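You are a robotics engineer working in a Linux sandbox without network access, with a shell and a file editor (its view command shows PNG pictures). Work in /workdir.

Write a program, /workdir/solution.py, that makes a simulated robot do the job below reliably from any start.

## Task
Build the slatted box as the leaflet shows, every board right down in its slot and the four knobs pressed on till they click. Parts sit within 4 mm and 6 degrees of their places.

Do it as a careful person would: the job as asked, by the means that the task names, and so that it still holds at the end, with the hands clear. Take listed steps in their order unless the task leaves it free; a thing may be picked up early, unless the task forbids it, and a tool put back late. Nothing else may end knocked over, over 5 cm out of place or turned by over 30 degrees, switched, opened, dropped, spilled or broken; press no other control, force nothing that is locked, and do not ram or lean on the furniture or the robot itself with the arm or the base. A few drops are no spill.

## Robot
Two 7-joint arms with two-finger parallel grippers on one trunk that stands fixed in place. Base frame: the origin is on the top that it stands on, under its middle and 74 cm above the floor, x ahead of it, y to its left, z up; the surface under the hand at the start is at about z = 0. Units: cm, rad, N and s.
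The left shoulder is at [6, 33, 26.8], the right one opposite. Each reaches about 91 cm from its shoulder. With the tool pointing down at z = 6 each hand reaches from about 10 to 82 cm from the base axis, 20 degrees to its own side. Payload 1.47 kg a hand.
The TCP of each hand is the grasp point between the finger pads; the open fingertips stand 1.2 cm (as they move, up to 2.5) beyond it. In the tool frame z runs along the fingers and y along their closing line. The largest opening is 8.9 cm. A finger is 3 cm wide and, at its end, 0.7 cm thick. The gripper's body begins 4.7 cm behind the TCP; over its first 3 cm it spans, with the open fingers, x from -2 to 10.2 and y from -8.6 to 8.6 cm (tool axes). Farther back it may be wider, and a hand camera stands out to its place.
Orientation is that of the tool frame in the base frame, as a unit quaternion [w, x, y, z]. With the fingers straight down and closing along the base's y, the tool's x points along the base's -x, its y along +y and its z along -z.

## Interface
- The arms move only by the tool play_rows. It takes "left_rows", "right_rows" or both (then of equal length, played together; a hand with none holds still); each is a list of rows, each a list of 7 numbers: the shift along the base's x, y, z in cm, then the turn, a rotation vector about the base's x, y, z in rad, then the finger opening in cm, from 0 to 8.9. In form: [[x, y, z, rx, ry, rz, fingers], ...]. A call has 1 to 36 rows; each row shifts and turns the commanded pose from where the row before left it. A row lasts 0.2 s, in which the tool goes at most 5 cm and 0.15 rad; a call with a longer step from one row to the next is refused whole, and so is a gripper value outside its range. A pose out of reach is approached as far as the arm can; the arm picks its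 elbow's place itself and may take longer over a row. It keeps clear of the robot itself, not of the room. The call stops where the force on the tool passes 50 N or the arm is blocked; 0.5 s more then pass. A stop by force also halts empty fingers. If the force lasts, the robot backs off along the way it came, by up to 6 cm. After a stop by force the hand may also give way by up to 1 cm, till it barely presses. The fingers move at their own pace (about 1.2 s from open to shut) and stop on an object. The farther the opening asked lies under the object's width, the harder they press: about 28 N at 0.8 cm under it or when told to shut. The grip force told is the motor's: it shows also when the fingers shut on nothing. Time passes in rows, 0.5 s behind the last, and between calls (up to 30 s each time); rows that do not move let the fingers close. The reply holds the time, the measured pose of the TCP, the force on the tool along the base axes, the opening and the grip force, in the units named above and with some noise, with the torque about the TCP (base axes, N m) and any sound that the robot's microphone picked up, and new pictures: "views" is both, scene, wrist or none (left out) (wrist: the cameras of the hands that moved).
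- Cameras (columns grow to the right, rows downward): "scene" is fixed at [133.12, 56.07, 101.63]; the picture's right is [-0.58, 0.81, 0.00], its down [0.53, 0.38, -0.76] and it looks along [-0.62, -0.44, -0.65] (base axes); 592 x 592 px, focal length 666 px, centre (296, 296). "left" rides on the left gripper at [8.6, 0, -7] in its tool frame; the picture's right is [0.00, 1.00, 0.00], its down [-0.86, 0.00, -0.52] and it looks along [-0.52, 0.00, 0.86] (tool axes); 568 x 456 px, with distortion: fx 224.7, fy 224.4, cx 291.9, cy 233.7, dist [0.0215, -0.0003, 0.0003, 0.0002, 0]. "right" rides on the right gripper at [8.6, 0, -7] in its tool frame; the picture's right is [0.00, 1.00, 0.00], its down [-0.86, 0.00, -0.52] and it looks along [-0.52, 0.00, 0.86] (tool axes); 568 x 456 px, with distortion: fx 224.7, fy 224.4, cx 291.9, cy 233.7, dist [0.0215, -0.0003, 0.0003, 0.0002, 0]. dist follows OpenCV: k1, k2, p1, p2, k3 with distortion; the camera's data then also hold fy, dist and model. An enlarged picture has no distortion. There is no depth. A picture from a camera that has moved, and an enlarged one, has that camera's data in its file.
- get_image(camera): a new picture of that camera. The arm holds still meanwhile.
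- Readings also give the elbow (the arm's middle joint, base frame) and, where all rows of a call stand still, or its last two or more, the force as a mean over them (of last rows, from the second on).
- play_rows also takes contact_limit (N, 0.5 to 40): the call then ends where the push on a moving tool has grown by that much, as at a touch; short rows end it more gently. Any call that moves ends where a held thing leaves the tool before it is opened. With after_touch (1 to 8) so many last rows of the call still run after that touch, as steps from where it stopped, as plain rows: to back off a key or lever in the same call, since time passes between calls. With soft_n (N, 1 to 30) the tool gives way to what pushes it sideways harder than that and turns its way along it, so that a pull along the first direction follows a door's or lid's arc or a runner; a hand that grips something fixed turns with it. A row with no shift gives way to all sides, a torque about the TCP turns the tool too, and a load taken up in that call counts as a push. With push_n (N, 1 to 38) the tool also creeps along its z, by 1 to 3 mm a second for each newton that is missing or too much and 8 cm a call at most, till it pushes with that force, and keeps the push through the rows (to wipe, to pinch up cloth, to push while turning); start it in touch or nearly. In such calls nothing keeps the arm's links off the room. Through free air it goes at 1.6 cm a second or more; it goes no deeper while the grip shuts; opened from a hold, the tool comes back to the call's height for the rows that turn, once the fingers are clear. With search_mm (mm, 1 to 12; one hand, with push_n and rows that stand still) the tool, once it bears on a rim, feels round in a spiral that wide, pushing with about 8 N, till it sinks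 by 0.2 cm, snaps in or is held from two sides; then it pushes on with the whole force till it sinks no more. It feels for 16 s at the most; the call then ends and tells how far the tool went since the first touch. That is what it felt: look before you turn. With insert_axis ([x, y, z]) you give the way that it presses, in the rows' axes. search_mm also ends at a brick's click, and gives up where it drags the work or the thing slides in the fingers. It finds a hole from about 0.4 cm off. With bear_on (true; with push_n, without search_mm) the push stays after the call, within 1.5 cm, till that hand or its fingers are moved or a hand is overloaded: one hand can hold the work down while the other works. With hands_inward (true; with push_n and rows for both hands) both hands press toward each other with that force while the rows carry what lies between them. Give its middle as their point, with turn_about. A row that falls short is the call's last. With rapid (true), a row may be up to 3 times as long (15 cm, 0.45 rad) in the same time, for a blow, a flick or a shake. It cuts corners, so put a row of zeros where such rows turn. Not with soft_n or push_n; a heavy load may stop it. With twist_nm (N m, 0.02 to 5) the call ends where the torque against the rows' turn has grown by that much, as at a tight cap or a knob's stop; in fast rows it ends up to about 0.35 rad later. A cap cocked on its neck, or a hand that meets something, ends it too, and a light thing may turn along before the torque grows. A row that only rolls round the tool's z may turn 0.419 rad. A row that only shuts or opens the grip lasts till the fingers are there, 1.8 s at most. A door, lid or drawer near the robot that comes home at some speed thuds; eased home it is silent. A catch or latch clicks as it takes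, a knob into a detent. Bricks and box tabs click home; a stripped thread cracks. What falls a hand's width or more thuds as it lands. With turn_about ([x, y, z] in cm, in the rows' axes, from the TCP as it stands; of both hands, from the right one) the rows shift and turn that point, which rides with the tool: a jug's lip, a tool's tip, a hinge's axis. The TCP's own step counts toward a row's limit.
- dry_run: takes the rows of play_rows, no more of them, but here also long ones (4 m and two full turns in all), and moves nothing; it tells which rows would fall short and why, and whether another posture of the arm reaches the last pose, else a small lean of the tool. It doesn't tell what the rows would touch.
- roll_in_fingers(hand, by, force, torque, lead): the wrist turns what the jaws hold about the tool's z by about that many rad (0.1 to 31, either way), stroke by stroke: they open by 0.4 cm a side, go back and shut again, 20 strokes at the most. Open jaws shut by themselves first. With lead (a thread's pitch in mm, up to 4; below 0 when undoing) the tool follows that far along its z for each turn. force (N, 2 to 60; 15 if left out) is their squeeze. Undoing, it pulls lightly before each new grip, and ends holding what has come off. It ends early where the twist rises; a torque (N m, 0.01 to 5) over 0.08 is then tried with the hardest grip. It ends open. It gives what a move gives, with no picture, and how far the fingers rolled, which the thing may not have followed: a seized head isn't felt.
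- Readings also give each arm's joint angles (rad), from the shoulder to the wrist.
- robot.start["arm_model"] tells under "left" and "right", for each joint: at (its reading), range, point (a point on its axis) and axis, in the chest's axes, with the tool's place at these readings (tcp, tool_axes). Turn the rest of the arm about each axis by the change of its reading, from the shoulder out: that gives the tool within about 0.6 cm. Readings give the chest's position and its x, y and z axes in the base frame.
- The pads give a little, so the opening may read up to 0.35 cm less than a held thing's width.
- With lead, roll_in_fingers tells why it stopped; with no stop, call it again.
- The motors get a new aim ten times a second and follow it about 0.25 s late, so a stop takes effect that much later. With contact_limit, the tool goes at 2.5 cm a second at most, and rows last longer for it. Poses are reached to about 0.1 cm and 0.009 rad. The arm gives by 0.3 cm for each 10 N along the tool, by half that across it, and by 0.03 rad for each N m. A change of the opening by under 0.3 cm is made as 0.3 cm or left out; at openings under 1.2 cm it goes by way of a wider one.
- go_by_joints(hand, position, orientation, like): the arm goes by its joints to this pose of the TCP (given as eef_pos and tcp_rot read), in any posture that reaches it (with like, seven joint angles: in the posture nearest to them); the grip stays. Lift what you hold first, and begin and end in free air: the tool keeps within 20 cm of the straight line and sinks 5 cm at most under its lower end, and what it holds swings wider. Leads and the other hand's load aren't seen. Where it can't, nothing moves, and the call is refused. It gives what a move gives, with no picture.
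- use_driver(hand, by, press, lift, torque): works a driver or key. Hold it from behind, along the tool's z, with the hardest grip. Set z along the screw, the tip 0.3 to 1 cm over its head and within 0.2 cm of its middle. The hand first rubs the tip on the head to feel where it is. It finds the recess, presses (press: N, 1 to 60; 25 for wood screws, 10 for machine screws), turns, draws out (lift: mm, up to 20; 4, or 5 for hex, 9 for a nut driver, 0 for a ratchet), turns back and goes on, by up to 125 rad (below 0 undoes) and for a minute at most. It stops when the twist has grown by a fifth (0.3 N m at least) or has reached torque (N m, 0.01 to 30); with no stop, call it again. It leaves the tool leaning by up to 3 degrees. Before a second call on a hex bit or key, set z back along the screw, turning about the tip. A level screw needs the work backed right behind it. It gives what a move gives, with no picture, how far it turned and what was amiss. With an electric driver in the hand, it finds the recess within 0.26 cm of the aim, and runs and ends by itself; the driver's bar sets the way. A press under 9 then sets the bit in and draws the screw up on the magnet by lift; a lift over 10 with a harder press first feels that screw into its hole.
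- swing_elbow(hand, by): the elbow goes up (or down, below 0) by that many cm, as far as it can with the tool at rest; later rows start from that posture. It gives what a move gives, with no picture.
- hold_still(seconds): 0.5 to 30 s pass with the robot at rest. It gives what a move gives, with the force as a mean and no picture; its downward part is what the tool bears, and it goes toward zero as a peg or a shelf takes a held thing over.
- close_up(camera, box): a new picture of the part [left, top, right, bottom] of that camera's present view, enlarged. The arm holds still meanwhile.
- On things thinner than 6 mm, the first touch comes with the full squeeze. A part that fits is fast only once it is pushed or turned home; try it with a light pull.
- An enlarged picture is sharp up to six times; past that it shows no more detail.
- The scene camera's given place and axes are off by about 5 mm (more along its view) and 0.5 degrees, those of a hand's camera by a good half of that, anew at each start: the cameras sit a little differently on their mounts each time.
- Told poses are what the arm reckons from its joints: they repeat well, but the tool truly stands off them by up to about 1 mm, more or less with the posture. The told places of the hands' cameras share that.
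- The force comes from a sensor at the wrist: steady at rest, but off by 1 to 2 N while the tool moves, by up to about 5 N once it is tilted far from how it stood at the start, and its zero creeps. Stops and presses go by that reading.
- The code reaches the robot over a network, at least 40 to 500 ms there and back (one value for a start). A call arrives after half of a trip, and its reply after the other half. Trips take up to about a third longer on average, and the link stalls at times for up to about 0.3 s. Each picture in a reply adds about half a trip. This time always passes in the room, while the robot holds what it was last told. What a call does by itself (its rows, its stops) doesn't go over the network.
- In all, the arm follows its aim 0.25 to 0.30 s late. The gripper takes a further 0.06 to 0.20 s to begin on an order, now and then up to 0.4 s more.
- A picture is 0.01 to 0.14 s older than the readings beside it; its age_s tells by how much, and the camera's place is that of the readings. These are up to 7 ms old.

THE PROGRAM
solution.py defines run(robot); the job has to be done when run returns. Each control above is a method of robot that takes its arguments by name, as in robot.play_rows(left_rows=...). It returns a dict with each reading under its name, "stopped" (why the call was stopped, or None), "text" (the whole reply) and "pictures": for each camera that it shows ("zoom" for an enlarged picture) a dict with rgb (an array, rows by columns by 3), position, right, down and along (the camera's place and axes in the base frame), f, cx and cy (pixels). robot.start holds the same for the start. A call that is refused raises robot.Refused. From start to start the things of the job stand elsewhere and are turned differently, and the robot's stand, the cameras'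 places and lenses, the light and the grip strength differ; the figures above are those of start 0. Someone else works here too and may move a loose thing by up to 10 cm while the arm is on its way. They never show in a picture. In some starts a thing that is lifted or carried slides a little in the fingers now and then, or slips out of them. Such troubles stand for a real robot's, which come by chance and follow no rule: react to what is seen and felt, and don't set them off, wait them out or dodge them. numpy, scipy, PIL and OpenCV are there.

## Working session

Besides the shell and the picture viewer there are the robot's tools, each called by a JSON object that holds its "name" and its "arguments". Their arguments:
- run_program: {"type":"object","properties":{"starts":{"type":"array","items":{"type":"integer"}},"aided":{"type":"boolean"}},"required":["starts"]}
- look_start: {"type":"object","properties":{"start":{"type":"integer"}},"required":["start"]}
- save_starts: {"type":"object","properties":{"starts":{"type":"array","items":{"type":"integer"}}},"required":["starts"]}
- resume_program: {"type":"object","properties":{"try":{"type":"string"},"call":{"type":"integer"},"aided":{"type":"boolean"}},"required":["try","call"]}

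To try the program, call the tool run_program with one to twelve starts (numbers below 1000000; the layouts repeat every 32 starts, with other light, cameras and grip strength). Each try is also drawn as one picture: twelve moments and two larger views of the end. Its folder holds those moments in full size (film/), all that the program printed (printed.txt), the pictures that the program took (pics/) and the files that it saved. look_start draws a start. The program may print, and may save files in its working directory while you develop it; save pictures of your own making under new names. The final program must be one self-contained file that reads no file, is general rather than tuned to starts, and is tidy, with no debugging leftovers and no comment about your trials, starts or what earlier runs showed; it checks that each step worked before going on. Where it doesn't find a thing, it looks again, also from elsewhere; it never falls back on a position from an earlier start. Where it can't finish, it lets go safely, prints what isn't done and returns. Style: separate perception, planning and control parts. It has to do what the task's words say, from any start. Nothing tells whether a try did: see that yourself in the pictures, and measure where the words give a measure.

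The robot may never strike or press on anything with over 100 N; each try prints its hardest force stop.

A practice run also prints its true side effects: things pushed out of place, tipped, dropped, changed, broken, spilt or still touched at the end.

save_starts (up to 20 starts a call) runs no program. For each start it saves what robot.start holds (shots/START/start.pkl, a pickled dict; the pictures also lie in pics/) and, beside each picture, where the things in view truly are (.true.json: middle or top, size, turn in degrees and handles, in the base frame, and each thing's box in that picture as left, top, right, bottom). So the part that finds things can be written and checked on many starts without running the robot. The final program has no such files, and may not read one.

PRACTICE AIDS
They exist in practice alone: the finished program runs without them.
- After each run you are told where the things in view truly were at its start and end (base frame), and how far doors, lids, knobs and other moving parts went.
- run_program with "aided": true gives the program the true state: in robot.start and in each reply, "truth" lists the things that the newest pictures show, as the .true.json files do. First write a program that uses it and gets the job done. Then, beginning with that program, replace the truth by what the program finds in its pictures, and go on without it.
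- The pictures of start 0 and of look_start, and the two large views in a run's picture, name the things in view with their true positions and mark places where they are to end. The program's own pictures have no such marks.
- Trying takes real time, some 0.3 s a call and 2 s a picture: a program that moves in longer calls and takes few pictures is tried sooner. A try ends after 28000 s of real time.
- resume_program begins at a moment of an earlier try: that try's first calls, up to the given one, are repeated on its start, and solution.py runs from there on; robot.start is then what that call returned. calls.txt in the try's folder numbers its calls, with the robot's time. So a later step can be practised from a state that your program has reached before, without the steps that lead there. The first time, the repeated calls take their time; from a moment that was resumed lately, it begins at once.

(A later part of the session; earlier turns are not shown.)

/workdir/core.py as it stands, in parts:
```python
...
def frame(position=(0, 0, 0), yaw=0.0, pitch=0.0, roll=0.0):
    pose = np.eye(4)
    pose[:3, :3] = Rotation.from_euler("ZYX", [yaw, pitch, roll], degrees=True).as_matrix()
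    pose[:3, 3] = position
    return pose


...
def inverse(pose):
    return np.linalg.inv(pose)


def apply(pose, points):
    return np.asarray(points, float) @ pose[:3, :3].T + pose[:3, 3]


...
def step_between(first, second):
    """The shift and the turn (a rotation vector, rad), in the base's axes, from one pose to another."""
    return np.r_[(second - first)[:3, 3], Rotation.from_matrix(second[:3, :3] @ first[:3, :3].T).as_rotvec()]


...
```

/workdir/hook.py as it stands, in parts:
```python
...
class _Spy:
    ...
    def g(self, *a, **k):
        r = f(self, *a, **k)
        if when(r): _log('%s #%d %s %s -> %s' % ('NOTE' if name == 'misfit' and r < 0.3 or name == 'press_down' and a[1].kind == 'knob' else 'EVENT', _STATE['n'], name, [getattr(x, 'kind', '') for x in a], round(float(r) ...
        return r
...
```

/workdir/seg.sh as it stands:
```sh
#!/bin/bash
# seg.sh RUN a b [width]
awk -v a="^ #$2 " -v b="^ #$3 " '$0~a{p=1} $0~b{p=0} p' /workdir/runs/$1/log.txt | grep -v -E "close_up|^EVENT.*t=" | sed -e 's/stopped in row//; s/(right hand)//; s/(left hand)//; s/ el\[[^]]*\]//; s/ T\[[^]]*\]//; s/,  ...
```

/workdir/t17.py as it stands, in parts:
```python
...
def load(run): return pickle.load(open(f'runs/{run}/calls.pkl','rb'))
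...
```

```bash
cd /workdir && ./seg.sh 018_start51 96 160 | grep -v "swing_elbow\|close_up" | cut -c1-230
```

```text
 #96 r 14x[10.23,-3.18,0.01] g0.0  -> [66.97,-20.28,24.49] F[0.0,-0.1,-0.5] op 2.60/28 
   fit floor(2) mv [-0.01,-0.02,-0.01] rot [0.03,0.18,0.0] met 90/96=0.93 at [58.45,-11.25,-0.01] -17.2 ERR [0.0,0.15,-0.01] yaw -0.2 tilt 0/0.2
   align [1.13,0.34,-0.73] [0.34,0.27,-0.42] 1.0
   fit post(1) in hand mv [-0.24,-0.04,0.11] rot [0.04,0.41,0.06] met 47/49=0.95 at [67.08,-20.11,14.98] 72.8 ERR [0.14,-0.04,-0.07] yaw -0.2 tilt 0/0.3 [[22.0,22.0],[28.0,25.0]]
 #99 r 8x[-0.17,-0.26,-10.74] g0.0  -> [66.82,-20.53,13.77] F[-0.3,-0.2,-0.6] op 2.60/28 
   fit floor(2) mv [0.04,-0.07,0.07] rot [-0.01,-0.03,0.08] met 109/112=0.98 at [58.46,-11.33,0.07] -17.1 ERR [0.04,0.08,0.07] yaw -0.1 tilt 0/0.0
   align [1.42,0.24,-0.73] [0.33,0.1,-0.31] 1.0
   fit post(1) in hand mv [0.16,0.01,-0.09] rot [0.07,-0.27,0.02] met 44/45=0.97 at [66.9,-20.42,4.35] 72.7 ERR [0.08,-0.06,0.0] yaw -0.3 tilt 0/0.3 [[21.0,20.0],[25.0,24.0]]
 #102 r 4x[0.03,0.08,-1.77] g0.0  -> [66.86,-20.44,11.95] F[0.0,-0.2,-0.3] op 2.60/28 
 #103 r 17x[0.0,0.0,-3.4] g0.0 {'cl': 7} -> [66.86,-20.51,11.15] F[-0.5,-0.6,0.3] op 2.60/28  8 : TOUCH
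 #104 r 13x[0.0,0.0,-2.6] g0.0 {'cl': 11} -> [66.86,-20.55,11.08] F[-0.4,-0.6,-0.3] op 2.60/28  6 : TOUCH
EVENT #104 insert ['','post',''] -> False
 #105 r 9x[0.0,0.0,13.42] g0.0  -> [66.85,-20.48,24.55] F[-0.1,-0.1,-0.7] op 2.60/28 
   fit floor(2) mv [-0.02,0.04,0.0] rot [0.07,0.11,-0.06] met 91/96=0.95 at [58.45,-11.29,0.0] -17.2 ERR [0.02,0.12,0.0] yaw -0.2 tilt 0/0.1
   align [1.18,0.25,-0.72] [0.31,0.23,-0.38] 0.99
   fit post(1) in hand mv [-0.15,-0.02,0.06] rot [-0.21,0.55,0.04] met 47/49=0.96 at [66.89,-20.31,15.07] 72.6 ERR [0.12,0.0,0.02] yaw -0.4 tilt 0/0.5 [[22.0,21.0],[27.0,26.0]]
 #108 r 8x[-0.11,-0.08,-10.77] g0.0  -> [66.66,-20.57,13.77] F[0.1,0.1,-0.4] op 2.60/28 
   fit floor(2) mv [0.03,-0.05,0.05] rot [-0.03,-0.03,0.09] met 110/112=0.98 at [58.46,-11.34,0.05] -17.1 ERR [0.04,0.08,0.05] yaw -0.1 tilt 0/0.0
   align [1.43,0.27,-0.71] [0.34,0.09,-0.32] 1.0
   fit post(1) in hand mv [0.09,0.01,-0.05] rot [-0.05,-0.12,0.03] met 44/46=0.97 at [66.76,-20.46,4.34] 72.6 ERR [0.06,-0.03,-0.01] yaw -0.4 tilt 0/0.2 [[21.0,20.0],[25.0,24.0]]
 #111 r 4x[0.08,0.05,-1.77] g0.0  -> [66.75,-20.45,11.95] F[0.0,0.0,-0.4] op 2.60/28 
 #112 r 17x[0.0,0.0,-3.4] g0.0 {'cl': 7} -> [66.8,-20.52,11.13] F[-0.1,-0.1,0.5] op 2.60/28  8 : TOUCH
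 #113 r 13x[0.0,0.0,-2.6] g0.0 {'cl': 11} -> [66.78,-20.55,11.03] F[-0.5,-0.3,-0.7] op 2.60/28  5 : TOUCH
EVENT #113 insert ['','post',''] -> False
 #114 r 9x[0.0,0.0,13.47] g0.0  -> [66.72,-20.48,24.55] F[-0.1,0.0,-0.6] op 2.60/28 
   fit floor(2) mv [-0.07,0.05,-0.01] rot [0.02,0.15,-0.01] met 91/96=0.95 at [58.41,-11.28,-0.01] -17.1 ERR [-0.02,0.12,-0.01] yaw -0.1 tilt 0/0.2
   align [1.25,0.32,-0.69] [0.35,0.21,-0.45] 1.0
   fit post(1) in hand mv [-0.05,-0.02,0.07] rot [-0.04,0.11,0.06] met 47/49=0.96 at [66.84,-20.34,15.06] 73.0 ERR [0.09,-0.0,0.01] yaw -0.0 tilt 0/0.3 [[22.0,22.0],[27.0,25.0]]
 #117 r 8x[-0.02,-0.02,-10.76] g0.0  -> [66.8,-20.52,13.79] F[0.0,-0.2,-0.1] op 2.60/27 
   fit floor(2) mv [0.06,-0.01,0.07] rot [-0.0,0.01,-0.01] met 108/110=0.97 at [58.46,-11.3,0.07] -17.1 ERR [0.03,0.11,0.07] yaw -0.1 tilt 0/0.0
   align [1.37,0.25,-0.75] [0.33,0.13,-0.34] 1.0
   fit post(1) in hand mv [0.06,-0.0,-0.08] rot [0.0,-0.09,-0.0] met 44/46=0.97 at [66.84,-20.36,4.37] 73.1 ERR [0.13,-0.03,0.02] yaw 0.1 tilt 1/0.4 [[21.0,20.0],[25.0,24.0]]
 #120 r 4x[0.07,0.23,-1.79] g0.0  -> [66.84,-20.23,11.89] F[-0.1,0.3,-0.6] op 2.60/28 
 #121 r 17x[0.0,0.0,-3.4] g0.0 {'cl': 7} -> [66.91,-20.21,11.24] F[-0.4,-0.1,0.6] op 2.60/27  7 : TOUCH
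 #122 r 13x[0.0,0.0,-2.6] g0.0 {'cl': 11} -> [66.9,-20.24,11.24] F[-0.2,0.0,0.3] op 2.60/28  6 : TOUCH
EVENT #122 insert ['','post',''] -> False
 #123 r 9x[0.0,0.0,13.26] g0.0  -> [66.79,-20.26,24.54] F[0.0,-0.2,0.2] op 2.60/28 
EVENT #123 put ['','post',''] -> False
 #124 r 14x[-20.44,6.17,-0.02] g0.0  -> [46.41,-14.1,24.5] F[0.0,0.1,-0.3] op 2.60/27 
   fit floor(2) mv [-0.02,0.06,-0.01] rot [-0.01,0.05,-0.09] met 83/83=1.00 at [58.47,-11.24,-0.01] -17.2 ERR [0.02,0.18,-0.01] yaw -0.2 tilt 0/0.1
   align [1.2,0.39,-0.72] [0.35,0.23,-0.32] 1.0
   fit post(1) in hand mv [0.12,0.02,0.02] rot [0.01,-0.34,0.02] met 40/41=0.99 at [46.39,-14.08,15.06] 162.4 ERR [0.01,-0.02,0.01] yaw 0.4 tilt 0/0.1 [[22.0,21.0],[19.0,19.0]]
 #127 r 8x[0.02,0.06,-10.76] g0.0  -> [46.41,-14.05,13.66] F[-0.2,0.0,-0.6] op 2.60/28 
   fit floor(2) mv [-0.0,-0.03,0.01] rot [0.01,0.03,-0.0] met 69/69=1.00 at [58.46,-11.27,0.01] -17.2 ERR [0.01,0.14,0.01] yaw -0.2 tilt 0/0.0
   align [1.26,0.31,-0.77] [0.32,0.2,-0.28] 1.0
   fit post(1) in hand mv [-0.07,-0.01,-0.02] rot [0.03,-0.11,-0.02] met 39/39=0.99 at [46.29,-14.01,4.25] 162.8 ERR [0.02,-0.11,-0.0] yaw -0.2 tilt 0/0.3 [[21.0,21.0],[18.0,18.0]]
 #130 r 4x[0.06,-0.05,-1.78] g0.0  -> [46.44,-14.13,11.96] F[0.0,0.0,-0.5] op 2.60/28 
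 #131 r 1x[0.02,0.02,-0.01] g0.0  -> [46.46,-14.12,11.98] F[0.0,0.0,-0.6] op 2.60/28 
 #132 r 17x[0.0,0.0,-3.4] g0.0 {'cl': 7} -> [46.5,-14.11,11.12] F[-0.7,-0.2,0.3] op 2.60/28  7 : TOUCH
 #133 r 13x[0.0,0.0,-2.6] g0.0 {'cl': 11} -> [46.54,-14.12,11.1] F[-0.6,-0.6,0.5] op 2.60/28  5 : TOUCH
EVENT #133 insert ['','post',''] -> False
 #134 r 9x[0.0,0.0,13.4] g0.0  -> [46.47,-14.12,24.56] F[0.2,0.1,-0.3] op 2.60/28 
   fit floor(2) mv [-0.02,0.01,0.01] rot [-0.05,0.06,0.03] met 83/83=1.00 at [58.44,-11.25,0.01] -17.2 ERR [-0.0,0.16,0.01] yaw -0.2 tilt 0/0.1
   align [1.25,0.42,-0.71] [0.38,0.22,-0.32] 1.0
   fit post(1) in hand mv [0.05,-0.0,0.02] rot [-0.01,-0.64,0.01] met 39/40=0.99 at [46.34,-13.99,15.13] 162.8 ERR [0.02,-0.06,-0.03] yaw -0.2 tilt 1/0.7 [[22.0,21.0],[18.0,18.0]]
 #137 r 8x[-0.08,0.06,-10.76] g0.0  -> [46.42,-14.06,13.74] F[0.2,0.0,-0.4] op 2.60/28 
   fit floor(2) mv [0.04,-0.02,0.01] rot [0.02,0.03,0.04] met 69/69=1.00 at [58.48,-11.28,0.01] -17.1 ERR [0.04,0.14,0.01] yaw -0.1 tilt 0/0.0
   align [1.31,0.29,-0.75] [0.32,0.16,-0.33] 1.0
   fit post(1) in hand mv [0.02,0.0,-0.02] rot [-0.01,-0.09,-0.02] met 38/39=0.98 at [46.37,-14.07,4.33] 162.8 ERR [-0.07,-0.09,-0.02] yaw -0.2 tilt 0/0.4 [[21.0,21.0],[18.0,17.0]]
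 #140 r 4x[0.02,-0.04,-1.83] g0.0  -> [46.45,-14.06,11.95] F[0.0,-0.2,-0.3] op 2.60/28 
 #141 r 17x[0.0,0.0,-3.4] g0.0 {'cl': 7} -> [46.42,-14.11,10.06] F[-0.4,-0.3,0.7] op 2.60/28  12 : TOUCH
 #142 r 1x[0.0,0.0,0.0] g4.2  -> [46.42,-14.11,10.05] F[0.1,0.1,-0.3] op 4.20/0 
 #143 r 10x[0.0,0.0,14.44] g4.2  -> [46.45,-14.06,24.48] F[0.0,0.0,0.0] op 4.20/0 
PLAN right post [46.4,-14.1,0.6] -> [66.9,-20.4,0.6] tilt 10 grasp [0.0,0.0,9.4] cost 0.9
 #144 r 15x[0.0,0.03,0.01] g4.2  -> [46.45,-14.1,24.46] F[-0.2,-0.1,-0.3] op 4.20/0 
   fit floor(3) mv [-0.05,0.02,-0.01] rot [-0.07,0.15,-0.07] met 154/159=0.97 at [58.44,-11.25,-0.01] -17.2 ERR [-0.01,0.16,-0.01] yaw -0.2 tilt 0/0.2
   fit post(1) mv [-0.01,0.0,-0.0] rot [-0.08,0.0,0.22] met 27/28=0.98 at [46.39,-14.01,0.62] 163.0 ERR [0.02,-0.08,-0.03] yaw 0.0 tilt 0/0.2
 #146 r 10x[-0.01,0.05,-8.96] g4.2  -> [46.44,-14.06,15.43] F[0.0,-0.2,-0.1] op 4.20/0 
 #147 r 12x[-0.01,0.0,-5.5] g4.2 {'cl': 6} -> [46.44,-14.05,9.91] F[-0.2,0.1,-0.1] op 4.20/0 
 #148 r 1x[0.0,0.0,0.0] g0.0  -> [46.43,-14.05,9.97] F[-0.1,-0.1,-0.2] op 2.60/28 
 #149 r 12x[0.04,-0.01,14.48] g0.0  -> [46.45,-14.07,24.49] F[0.0,0.1,-0.5] op 2.60/28 
 #150 r 15x[20.4,-6.25,0.04] g0.0  -> [66.86,-20.33,24.42] F[-0.1,-0.2,-0.7] op 2.60/28 
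   fit floor(2) mv [-0.01,-0.02,0.08] rot [-0.08,0.0,0.06] met 89/90=0.99 at [58.42,-11.26,0.08] -17.1 ERR [-0.02,0.14,0.08] yaw -0.1 tilt 0/0.1
   align [1.37,0.35,-0.74] [0.39,0.16,-0.3] 0.99
   fit post(1) in hand mv [0.0,-0.03,-0.17] rot [0.23,-0.08,-0.01] met 38/40=0.96 at [66.83,-20.29,15.19] 72.8 ERR [0.12,-0.01,0.04] yaw -0.2 tilt 0/0.1 [[20.0,19.0],[20.0,18.0]]
 #153 r 8x[-0.02,-0.05,-10.85] g0.0  -> [66.86,-20.4,13.61] F[0.2,0.1,-0.5] op 2.60/28 
   fit floor(2) mv [0.02,-0.04,0.03] rot [-0.04,0.02,-0.06] met 72/73=0.98 at [58.43,-11.31,0.03] -17.2 ERR [-0.0,0.1,0.03] yaw -0.2 tilt 0/0.0
   align [1.27,0.35,-0.74] [0.37,0.2,-0.27] 0.99
   fit post(1) in hand mv [-0.0,0.01,0.06] rot [0.02,-0.12,-0.03] met 36/37=0.96 at [66.84,-20.37,4.32] 73.0 ERR [0.14,-0.01,-0.03] yaw -0.0 tilt 0/0.1 [[18.0,18.0],[19.0,18.0]]
 #156 r 4x[-0.08,-0.23,-1.8] g0.0  -> [66.8,-20.63,11.78] F[-0.1,-0.1,-0.6] op 2.60/28 
 #157 r 17x[0.0,0.0,-3.4] g0.0 {'cl': 7} -> [66.84,-20.58,10.98] F[0.8,1.3,0.2] op 2.60/28  8 : TOUCH
 #158 r 13x[0.0,0.0,-2.6] g0.0 {'cl': 11} -> [66.89,-20.68,10.9] F[0.2,0.3,-0.6] op 2.60/28  6 : TOUCH
EVENT #158 insert ['','post',''] -> False
 #159 r 9x[0.0,0.0,13.6] g0.0  -> [66.78,-20.67,24.54] F[0.1,0.3,-0.6] op 2.60/28 
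```

```bash
cd /workdir && cat > t20.py <<'EOF'
import pickle,sys,numpy as np
from core import *
st,calls=pickle.load(open('runs/018_start51/calls.pkl','rb'))
def tool(n,side='right'):
    r=calls[n-1][2]; w,x,y,z=r[side+'_tcp_rot']; T=frame(r[side+'_eef_pos']); T[:3,:3]=Rotation.from_quat([x,y,z,w]).as_matrix(); return T
ref=tool(141); foot=apply(inverse(ref),ref[:3,3]-(0,0,9.45))
for n in (127,130,131,132,133,137,140,141):
    T=tool(n); print(n,np.round(apply(T,foot),2),np.round(np.degrees(step_between(ref,T)[3:]),2),calls[n-1][2]['right_wrist_force'],calls[n-1][2]['right_torque'])
print()
ref=tool(102); foot=apply(inverse(ref),ref[:3,3]-(0,0,9.45))
for n in (99,102,103,104,111,112,113,120,121,122):
    T=tool(n); print(n,np.round(apply(T,foot),2),np.round(np.degrees(step_between(ref,T)[3:]),2),calls[n-1][2]['right_wrist_force'],calls[n-1][2]['right_torque'])
print()
ref=tool(156); foot=apply(inverse(ref),ref[:3,3]-(0,0,9.45))
for n in (156,157,158,165,166,167):
    if 'right_tcp_rot' in calls[n-1][2]:
        T=tool(n); print(n,np.round(apply(T,foot),2),np.round(np.degrees(step_between(ref,T)[3:]),2),calls[n-1][2]['right_wrist_force'],calls[n-1][2]['right_torque'])
EOF
python t20.py; ./seg.sh 018_start51 159 168; ./seg.sh 018_start51 203 220; cat aim.py
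```

```text
127 [ 46.26 -14.05   4.21] [0.02 0.92 0.  ] [-0.2, 0.0, -0.6] [-0.01, -0.03, 0.0]
130 [ 46.29 -14.13   2.51] [0.02 0.92 0.  ] [0.0, 0.0, -0.5] [0.0, -0.01, 0.01]
131 [ 46.31 -14.12   2.53] [0.02 0.92 0.  ] [0.0, 0.0, -0.6] [0.0, -0.01, 0.01]
132 [ 46.38 -14.03   1.67] [0.46 0.74 0.  ] [-0.7, -0.2, 0.3] [-0.04, 0.05, 0.0]
133 [ 46.43 -14.07   1.65] [0.33 0.65 0.  ] [-0.6, -0.6, 0.5] [-0.06, 0.03, 0.01]
137 [ 46.39 -14.11   4.29] [-0.32  0.16 -0.  ] [0.2, 0.0, -0.4] [0.0, 0.03, 0.01]
140 [ 46.47 -14.04   2.5 ] [ 0.1  -0.13  0.  ] [0.0, -0.2, -0.3] [0.03, -0.01, 0.01]
141 [ 46.42 -14.11   0.61] [0. 0. 0.] [-0.4, -0.3, 0.7] [-0.03, 0.06, 0.01]

99 [ 66.88 -20.46   4.32] [ 0.43 -0.39 -0.  ] [-0.3, -0.2, -0.6] [0.03, -0.04, 0.01]
102 [ 66.86 -20.44   2.5 ] [0. 0. 0.] [0.0, -0.2, -0.3] [0.03, 0.0, 0.01]
103 [ 66.85 -20.49   1.7 ] [ 0.09  0.07 -0.  ] [-0.5, -0.6, 0.3] [-0.03, 0.04, 0.01]
104 [ 66.87 -20.5    1.63] [ 0.32 -0.05 -0.  ] [-0.4, -0.6, -0.3] [-0.03, 0.04, 0.01]
111 [ 66.87 -20.39   2.5 ] [ 0.38 -0.71  0.41] [0.0, 0.0, -0.4] [0.0, -0.01, 0.01]
112 [ 66.92 -20.46   1.68] [ 0.38 -0.71  0.41] [-0.1, -0.1, 0.5] [0.0, 0.01, 0.0]
113 [ 66.87 -20.48   1.58] [ 0.41 -0.55  0.41] [-0.5, -0.3, -0.7] [-0.04, 0.05, 0.0]
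120 [ 66.92 -20.17   2.44] [ 0.34 -0.46  0.41] [-0.1, 0.3, -0.6] [-0.05, -0.02, 0.0]
121 [ 66.99 -20.15   1.79] [ 0.34 -0.46  0.41] [-0.4, -0.1, 0.6] [0.01, 0.03, 0.01]
122 [ 66.99 -20.17   1.79] [ 0.41 -0.55  0.41] [-0.2, 0.0, 0.3] [0.03, -0.03, 0.0]

156 [ 66.8  -20.63   2.33] [0. 0. 0.] [-0.1, -0.1, -0.6] [0.01, -0.02, 0.02]
157 [ 66.87 -20.53   1.53] [ 0.32 -0.16  0.03] [0.8, 1.3, 0.2] [0.12, -0.04, 0.02]
158 [ 66.89 -20.68   1.45] [ 0.01 -0.   -0.11] [0.2, 0.3, -0.6] [-0.05, 0.02, 0.01]
166 [ 66.69 -20.6    2.29] [-0.19 -1.61 -0.57] [-0.1, -0.1, -0.6] [0.0, -0.01, 0.01]
167 [ 66.84 -20.62   0.43] [-0.24 -1.95 -0.57] [1.8, -1.4, 0.6] [-0.07, -0.09, -0.01]
 #159 r 9x[0.0,0.0,13.6] g0.0  -> [66.78,-20.67,24.54] F[0.1,0.3,-0.6] op 2.60/28 
 #160 r 3x[-0.02,0.3,-0.02] g0.0  -> [66.75,-20.36,24.47] F[0.1,-0.1,-0.6] op 2.60/28 
   fit floor(2) mv [-0.04,-0.09,0.06] rot [-0.0,0.0,-0.38] met 89/90=0.99 at [58.36,-11.38,0.06] -17.6 ERR [-0.07,0.1,0.06] yaw 0.4 tilt 0/0.0
   align [1.21,0.34,-0.73] [0.37,0.25,-0.3] 1.0
   fit post(1) in hand mv [0.06,-0.01,-0.07] rot [-0.03,-1.12,-0.03] met 37/39=0.95 at [66.6,-20.29,15.26] 73.0 ERR [0.08,0.01,0.01] yaw -0.0 tilt 1/1.2 [[19.0,19.0],[20.0,18.0]]
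 #163 r 8x[-0.14,-0.17,-10.92] g0.0  -> [66.58,-20.48,13.6] F[0.1,0.0,-0.7] op 2.60/28 
   fit floor(2) mv [0.06,-0.06,0.05] rot [0.03,-0.01,-0.04] met 72/73=0.98 at [58.4,-11.46,0.05] -17.6 ERR [-0.01,0.04,0.05] yaw 0.4 tilt 0/0.0
   align [1.14,0.25,-0.75] [0.33,0.25,-0.27] 1.0
   fit post(1) in hand mv [0.05,0.03,0.01] rot [-0.09,-0.07,-0.05] met 35/37=0.96 at [66.6,-20.49,4.39] 72.4 ERR [0.11,-0.0,0.04] yaw 0.4 tilt 0/0.3 [[18.0,18.0],[18.0,18.0]]
 #166 r 4x[-0.18,-0.01,-1.82] g0.0  -> [66.42,-20.57,11.74] F[-0.1,-0.1,-0.6] op 2.60/28 
 #167 r 17x[0.0,0.0,-3.4] g0.0 {'cl': 7} -> [66.52,-20.58,9.87] F[1.8,-1.4,0.6] op 2.60/28  13 : TOUCH
   fit floor(4) mv [-0.05,0.01,0.01] rot [0.08,-0.12,0.04] met 138/139=0.99 at [58.32,-11.4,0.01] -18.1 ERR [-0.11,0.07,0.01] yaw -0.1 tilt 0/0.1
   align [0.93,0.13,-0.78] [0.23,0.4,-0.03] 0.99
   fit post(1) in hand mv [0.2,-0.04,-0.13] rot [-0.07,0.13,0.08] met 49/50=0.99 at [50.17,-2.06,15.12] -108.3 ERR [-0.09,-0.1,0.07] yaw -0.3 tilt 0/0.4 [[22.0,22.0],[27.0,27.0]]
 #205 l 8x[-0.1,-0.15,-10.89] g0.0  -> [50.0,-2.43,13.51] F[0.6,-0.4,-0.3] op 2.60/28 
   fit floor(4) mv [-0.09,-0.01,-0.03] rot [0.23,-0.01,0.03] met 140/145=0.97 at [58.23,-11.38,-0.03] -18.0 ERR [-0.2,0.06,-0.04] yaw -0.0 tilt 0/0.2
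   align [0.89,-0.06,-0.73] [0.15,0.45,-0.19] 1.0
   fit post(1) in hand mv [0.14,-0.06,-0.05] rot [0.06,-0.36,0.01] met 47/48=1.00 at [50.03,-2.09,4.28] -108.3 ERR [-0.21,-0.05,0.13] yaw -0.3 tilt 0/0.2 [[21.0,21.0],[26.0,26.0]]
 #208 l 4x[-0.06,-0.15,-1.83] g0.0  -> [49.95,-2.5,11.69] F[0.1,0.6,-0.5] op 2.60/28 
 #209 l 17x[0.0,0.0,-3.4] g0.0 {'cl': 7} -> [50.0,-2.53,10.99] F[0.0,0.7,0.0] op 2.60/28  7 : TOUCH
 #210 l 13x[0.0,0.0,-2.6] g0.0 {'cl': 11} -> [49.99,-2.54,10.99] F[0.1,0.0,0.7] op 2.60/28  5 : TOUCH
EVENT #210 insert ['','post',''] -> False
 #211 l 9x[0.0,0.0,13.51] g0.0  -> [49.95,-2.47,24.53] F[0.1,0.1,-0.3] op 2.60/28 
 #212 l 3x[-0.02,0.3,-0.01] g0.0  -> [50.0,-2.23,24.48] F[0.3,0.0,-0.4] op 2.60/27 
   fit floor(4) mv [0.09,-0.01,0.01] rot [0.08,-0.12,0.07] met 137/139=0.99 at [58.31,-11.42,0.01] -17.9 ERR [-0.02,0.08,0.01] yaw 0.1 tilt 0/0.1
   align [1.01,0.1,-0.78] [0.22,0.35,-0.05] 0.99
   fit post(1) in hand mv [-0.15,0.03,0.01] rot [0.01,0.19,0.08] met 49/49=0.99 at [50.0,-2.01,15.24] -108.4 ERR [-0.17,-0.06,0.09] yaw -0.4 tilt 0/0.1 [[22.0,21.0],[27.0,27.0]]
 #215 l 8x[0.05,-0.21,-10.95] g0.0  -> [49.95,-2.38,13.54] F[0.4,-0.2,-0.3] op 2.60/28 
   fit floor(4) mv [-0.02,-0.04,0.04] rot [0.21,-0.04,0.02] met 140/144=0.97 at [58.28,-11.45,0.04] -17.9 ERR [-0.04,0.04,0.04] yaw 0.1 tilt 0/0.2
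   align [0.91,-0.09,-0.77] [0.17,0.4,-0.19] 0.99
   fit post(1) in hand mv [-0.07,0.05,-0.05] rot [-0.1,0.54,0.0] met 46/46=1.00 at [50.01,-2.17,4.36] -107.9 ERR [-0.07,-0.04,0.11] yaw 0.1 tilt 0/0.7 [[21.0,21.0],[25.0,25.0]]
 #218 l 4x[-0.02,0.0,-1.8] g0.0  -> [50.02,-2.42,11.76] F[0.4,0.1,-0.3] op 2.60/27 
 #219 l 17x[0.0,0.0,-3.4] g0.0 {'cl': 7} -> [50.03,-2.4,9.94] F[0.4,1.0,0.8] op 2.60/28  12 : TOUCH
import re,sys,glob,numpy as np
def R(y): y=np.radians(y); return np.array([[np.cos(y),-np.sin(y),0],[np.sin(y),np.cos(y),0],[0,0,1]])
D={}
for d in sorted(glob.glob(f'runs/{sys.argv[1]}_*')):
    fl=pt=None; L=open(d+'/log.txt').read().split('\n')
    for i,l in enumerate(L):
        m=re.match(r'\s+fit (.*?)\(\d+\)( in hand)?.*=(\S+) at \[.*?\] (\S+) ERR\(own axes\) \[(.*?)\] yaw (\S+) tilt (\d+)/(\S+)(.*)',l)
        if m:
            e=R(float(m[4]))@np.array([float(v) for v in m[5].split(',')])
            if m[1]=='floor': fl=e
            elif m[2]: pt=(m[1],e,float(m[4]),float(m[3]),abs(int(m[7])-float(m[8])),m[9])
        if "'contact_limit': 7" in l and pt:
            fail=any('insert' in x for x in L[i:i+4]); D.setdefault(pt[0],[]).append((*(R(pt[2]).T@(pt[1]-fl)),pt[4],pt[3],fail,d[-7:]+l[:5])); pt=None
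for k,v in D.items():
    A=np.array([x[:5] for x in v]); print('%-11s n=%d mean %s sd %s max %s agree min %.2f med %.2f'%(k,len(v),A[:,:4].mean(0).round(2),A[:,:4].std(0).round(2),np.abs(A[:,:4]).max(0).round(2),A[:,4].min(),np.median(A[:,4])),[(x[-1],np.round(x[:5],2).tolist()) for x in v if x[5]][:4])
```

```bash
cd /workdir && cat > slips.py <<'EOF'
import glob,re
for d in sorted(glob.glob('runs/0[01]*_start*/log.txt')):
    L=open(d).read().split('\n'); t0=None; kind=''; prev=0
    for l in L:
        if l.startswith('PLAN'): kind=' '.join(l.split()[2:4])[:10]
        m=re.match(r' #(\d+) t=(\S+) (\w) (\d+)x(\[.*?\]) g(\S+).*-> (\[.*?\]) .* op (\S+)/',l)
        if not m: continue
        t,op=float(m[2]),float(m[8])
        if m[6]=='0.0' and op>0.4 and t0 is None: t0=t; p0=m[7]; side=m[3]
        if t0 is not None and m[3]==side and (m[6]!='0.0' or op<0.3):
            if op<0.3 or 'left the tool' in l: print(d.split('/')[1],'#'+m[1],kind,'held %.0f s'%(t-t0),p0,'->',m[7],m[5],'thud' if 'thud' in l else '')
            t0=None
EOF
python slips.py; ls runs | wc -l
```

```text
008_start5 #161 green slat held 2 s [64.65, -42.49, 5.44] -> [64.63, -42.51, 11.55] [0.0, 0.0, 14.33] 
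016_start2 #190 green slat held 2 s [54.46, -5.45, 6.83] -> [54.47, -5.45, 12.13] [0.0, 0.0, 13.14] 
016_start2 #254 cream slat held 44 s [51.76, -25.88, 5.4] -> [59.09, 8.4, 15.34] [0.0, 0.0, -7.0] thud
016_start35 #85 post [37.8 held 2 s [37.89, 35.03, 10.33] -> [37.91, 35.03, 17.74] [0.0, 0.0, 14.04] 
016_start35 #98 post [37.8 held 9 s [37.74, 34.97, 10.36] -> [45.06, 1.31, 17.66] [-0.01, 0.07, -10.4] thud
018_start60 #115 divider [5 held 10 s [52.38, 19.36, 8.96] -> [56.49, -3.35, 12.52] [-0.1, 0.0, -12.07] 
018_start61 #75 post [54.9 held 3 s [54.88, 47.57, 10.39] -> [54.8, 47.56, 22.54] [0.01, -0.0, 14.08] 
018_start61 #107 post [48.7 held 6 s [48.75, 48.13, 10.35] -> [48.58, 28.49, 24.52] [-0.25, -27.67, 0.0] thud
48
```

```bash
cd /workdir && ./seg.sh 018_start52 290 303 200; echo; ./seg.sh 018_start56 340 351 200; grep -h "left the tool" runs/01[67]*/log.txt | grep "^ #" | cut -c1-150
```

```text
 #290 r 8x[8.47,7.21,-13.97] g4.5  -> [44.58,-42.81,18.0] F[0.0,-0.1,0.4] op 4.48/0 
   fit knob(1) mv [-0.02,-0.0,-0.01] rot [0.0,0.0,-0.93] met 10/10=1.00 at [44.51,-42.8,-0.01] -17.9 ERR [0.11,0.04,-0.06] yaw 0.0 tilt 0/0.0
 #292 r 10x[-0.04,0.01,-9.8] g4.5  -> [44.48,-42.81,8.24] F[-0.1,0.2,0.4] op 4.48/0 
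 #293 r 11x[0.0,0.0,-5.5] g4.5 {'cl': 6} -> [44.53,-42.82,2.77] F[-0.1,-0.2,0.1] op 4.48/0 
 #294 r 1x[0.0,0.0,0.0] g0.0  -> [44.54,-42.8,2.77] F[-0.1,0.0,0.5] op 0.00/14 
 #295 r 1x[0.0,0.0,0.0] g4.5  -> [44.53,-42.8,2.77] F[-0.1,0.0,0.3] op 4.55/0 
 #296 r 10x[-0.01,0.01,15.24] g4.5  -> [44.51,-42.8,17.98] F[-0.2,0.0,0.3] op 4.55/0 
 #297 r 7x[0.0,0.0,8.01] g4.5  -> [44.51,-42.74,25.97] F[-0.4,-0.2,0.5] op 4.55/0 
 #298 l 11x[17.97,-23.04,4.03] g4.5  -> [54.06,27.06,35.95] F[-0.8,0.7,-0.6] op 4.44/0 
 #300 r 8x[9.49,15.78,10.01] g4.5  -> [54.07,-26.97,35.98] F[0.0,-0.3,0.3] op 4.55/0 
   locate knob [(1.0,[24.1,-24.4],-2),(1.0,[45.7,-48.1],2),(1.0,[41.0,-34.5],-2),(0.0,[16.0,-46.0],0),(0.0,[16.0,-10.5],0),(0.0,[16.0,-7.5],0)]
EVENT #301 search_knobs [] -> None
EVENT #301 recover ['','knob','',''] -> None
PLAN right knob [41.0,-34.5,0.0] -> [65.5,-10.7,11.2] tilt 0 grasp [0.0,0.0,2.7] cost 0.4
 #302 l 11x[-18.02,22.98,-3.98] g4.5  -> [35.95,50.07,31.96] F[-0.6,0.7,-0.5] op 4.44/0 

 #340 r 1x[0.0,0.0,0.0] g4.5  -> [37.17,-49.31,2.69] F[-0.3,0.0,0.3] op 4.47/0 
 #341 r 10x[-0.02,-0.02,15.3] g4.5  -> [37.19,-49.28,18.04] F[-0.4,-0.1,0.2] op 4.47/0 
 #342 r 6x[0.0,0.0,7.98] g4.5  -> [37.22,-49.29,26.04] F[-0.3,0.0,0.5] op 4.47/0 
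 #343 l 11x[18.03,-23.0,4.02] g2.3  -> [54.01,26.97,36.01] F[0.1,0.0,0.1] op 2.29/0 
 #345 r 11x[16.82,22.3,9.98] g4.5  -> [54.01,-26.96,36.0] F[-0.2,0.0,0.4] op 4.47/0 
   locate knob [(1.0,[39.3,-41.6],-1),(1.0,[43.7,-33.3],-1),(0.0,[16.0,-55.0],0),(0.0,[16.0,-52.0],0),(0.0,[16.0,-49.0],0),(0.0,[16.0,-46.0],0)]
 #347 l 8x[-12.0,17.01,2.0] g2.3  -> [42.03,44.01,37.99] F[0.2,0.2,0.3] op 2.29/0 
 #349 r 8x[-12.0,-17.02,2.0] g4.5  -> [41.95,-44.03,37.96] F[-0.3,-0.1,0.5] op 4.47/0 
   locate knob [(1.0,[25.5,-41.1],1),(0.0,[16.0,-57.0],0),(0.0,[16.0,-31.0],0),(0.0,[16.0,-11.5],0),(0.0,[16.0,-8.5],0),(0.0,[16.0,-5.5],0)]
EVENT #350 search_knobs [] -> None
EVENT #350 recover ['','knob','',''] -> None
PLAN right knob [39.3,-41.6,0.0] -> [67.6,-22.6,11.3] tilt 0 grasp [0.0,0.0,2.7] cost 0.2
 #190 t=466.7 l 11x[0.0, 0.0, 13.14] g0.0  -> [54.47, -5.45, 12.13] F[0.0, -0.2, -0.1] T[0.05, 0.01, 0.04] op 0.00/22 el[24.0, 26.0, 50.0] stopped in 
 #254 t=622.8 r 26x[0.0, 0.0, -7.0] g0.0 {'contact_limit': 7} -> [59.09, 8.4, 15.34] F[-0.3, -0.2, 0.3] T[0.02, -0.04, 0.02] op 0.00/23 el[25.0, -18.0
 #221 t=491.4 r 12x[0.0, 0.0, 14.52] g0.0  -> [52.48, -27.25, 14.18] F[0.4, -0.9, -0.1] T[0.13, 0.09, -0.04] op 0.00/23 el[14.0, -32.0, 55.0] stopped 
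 #85 t=198.4 l 12x[0.0, 0.0, 14.04] g0.0  -> [37.91, 35.03, 17.74] F[0.5, 0.2, 0.4] T[-0.02, 0.08, 0.0] op 0.00/19 el[-2.0, 33.0, 55.0] stopped in row
 #98 t=224.6 l 8x[-0.01, 0.07, -10.4] g0.0  -> [45.06, 1.31, 17.66] F[0.1, 0.3, 0.7] T[-0.04, 0.01, 0.0] op 0.00/20 el[15.0, 29.0, 55.0] heard: thud |
 #404 t=956.4 r 15x[12.99, 41.48, -0.01] g0.0  -> [41.74, -5.7, 18.1] F[-0.2, 0.6, 0.5] T[-0.08, -0.01, 0.02] op 0.00/23 el[10.0, -30.0, 56.0] heard: 
 #279 t=592.7 r 11x[22.71, 17.87, -0.03] g0.0  -> [43.89, -27.55, 18.09] F[0.3, -0.3, 0.0] T[0.05, 0.04, 0.0] op 0.00/18 el[4.0, -33.0, 56.0] heard: t
 #301 t=630.4 r 13x[0.0, 0.0, 15.3] g0.0  -> [33.61, -44.45, 11.03] F[0.0, -0.7, 0.1] T[0.1, 0.01, -0.01] op 0.00/15 el[-1.0, -33.0, 56.0] stopped in 
```

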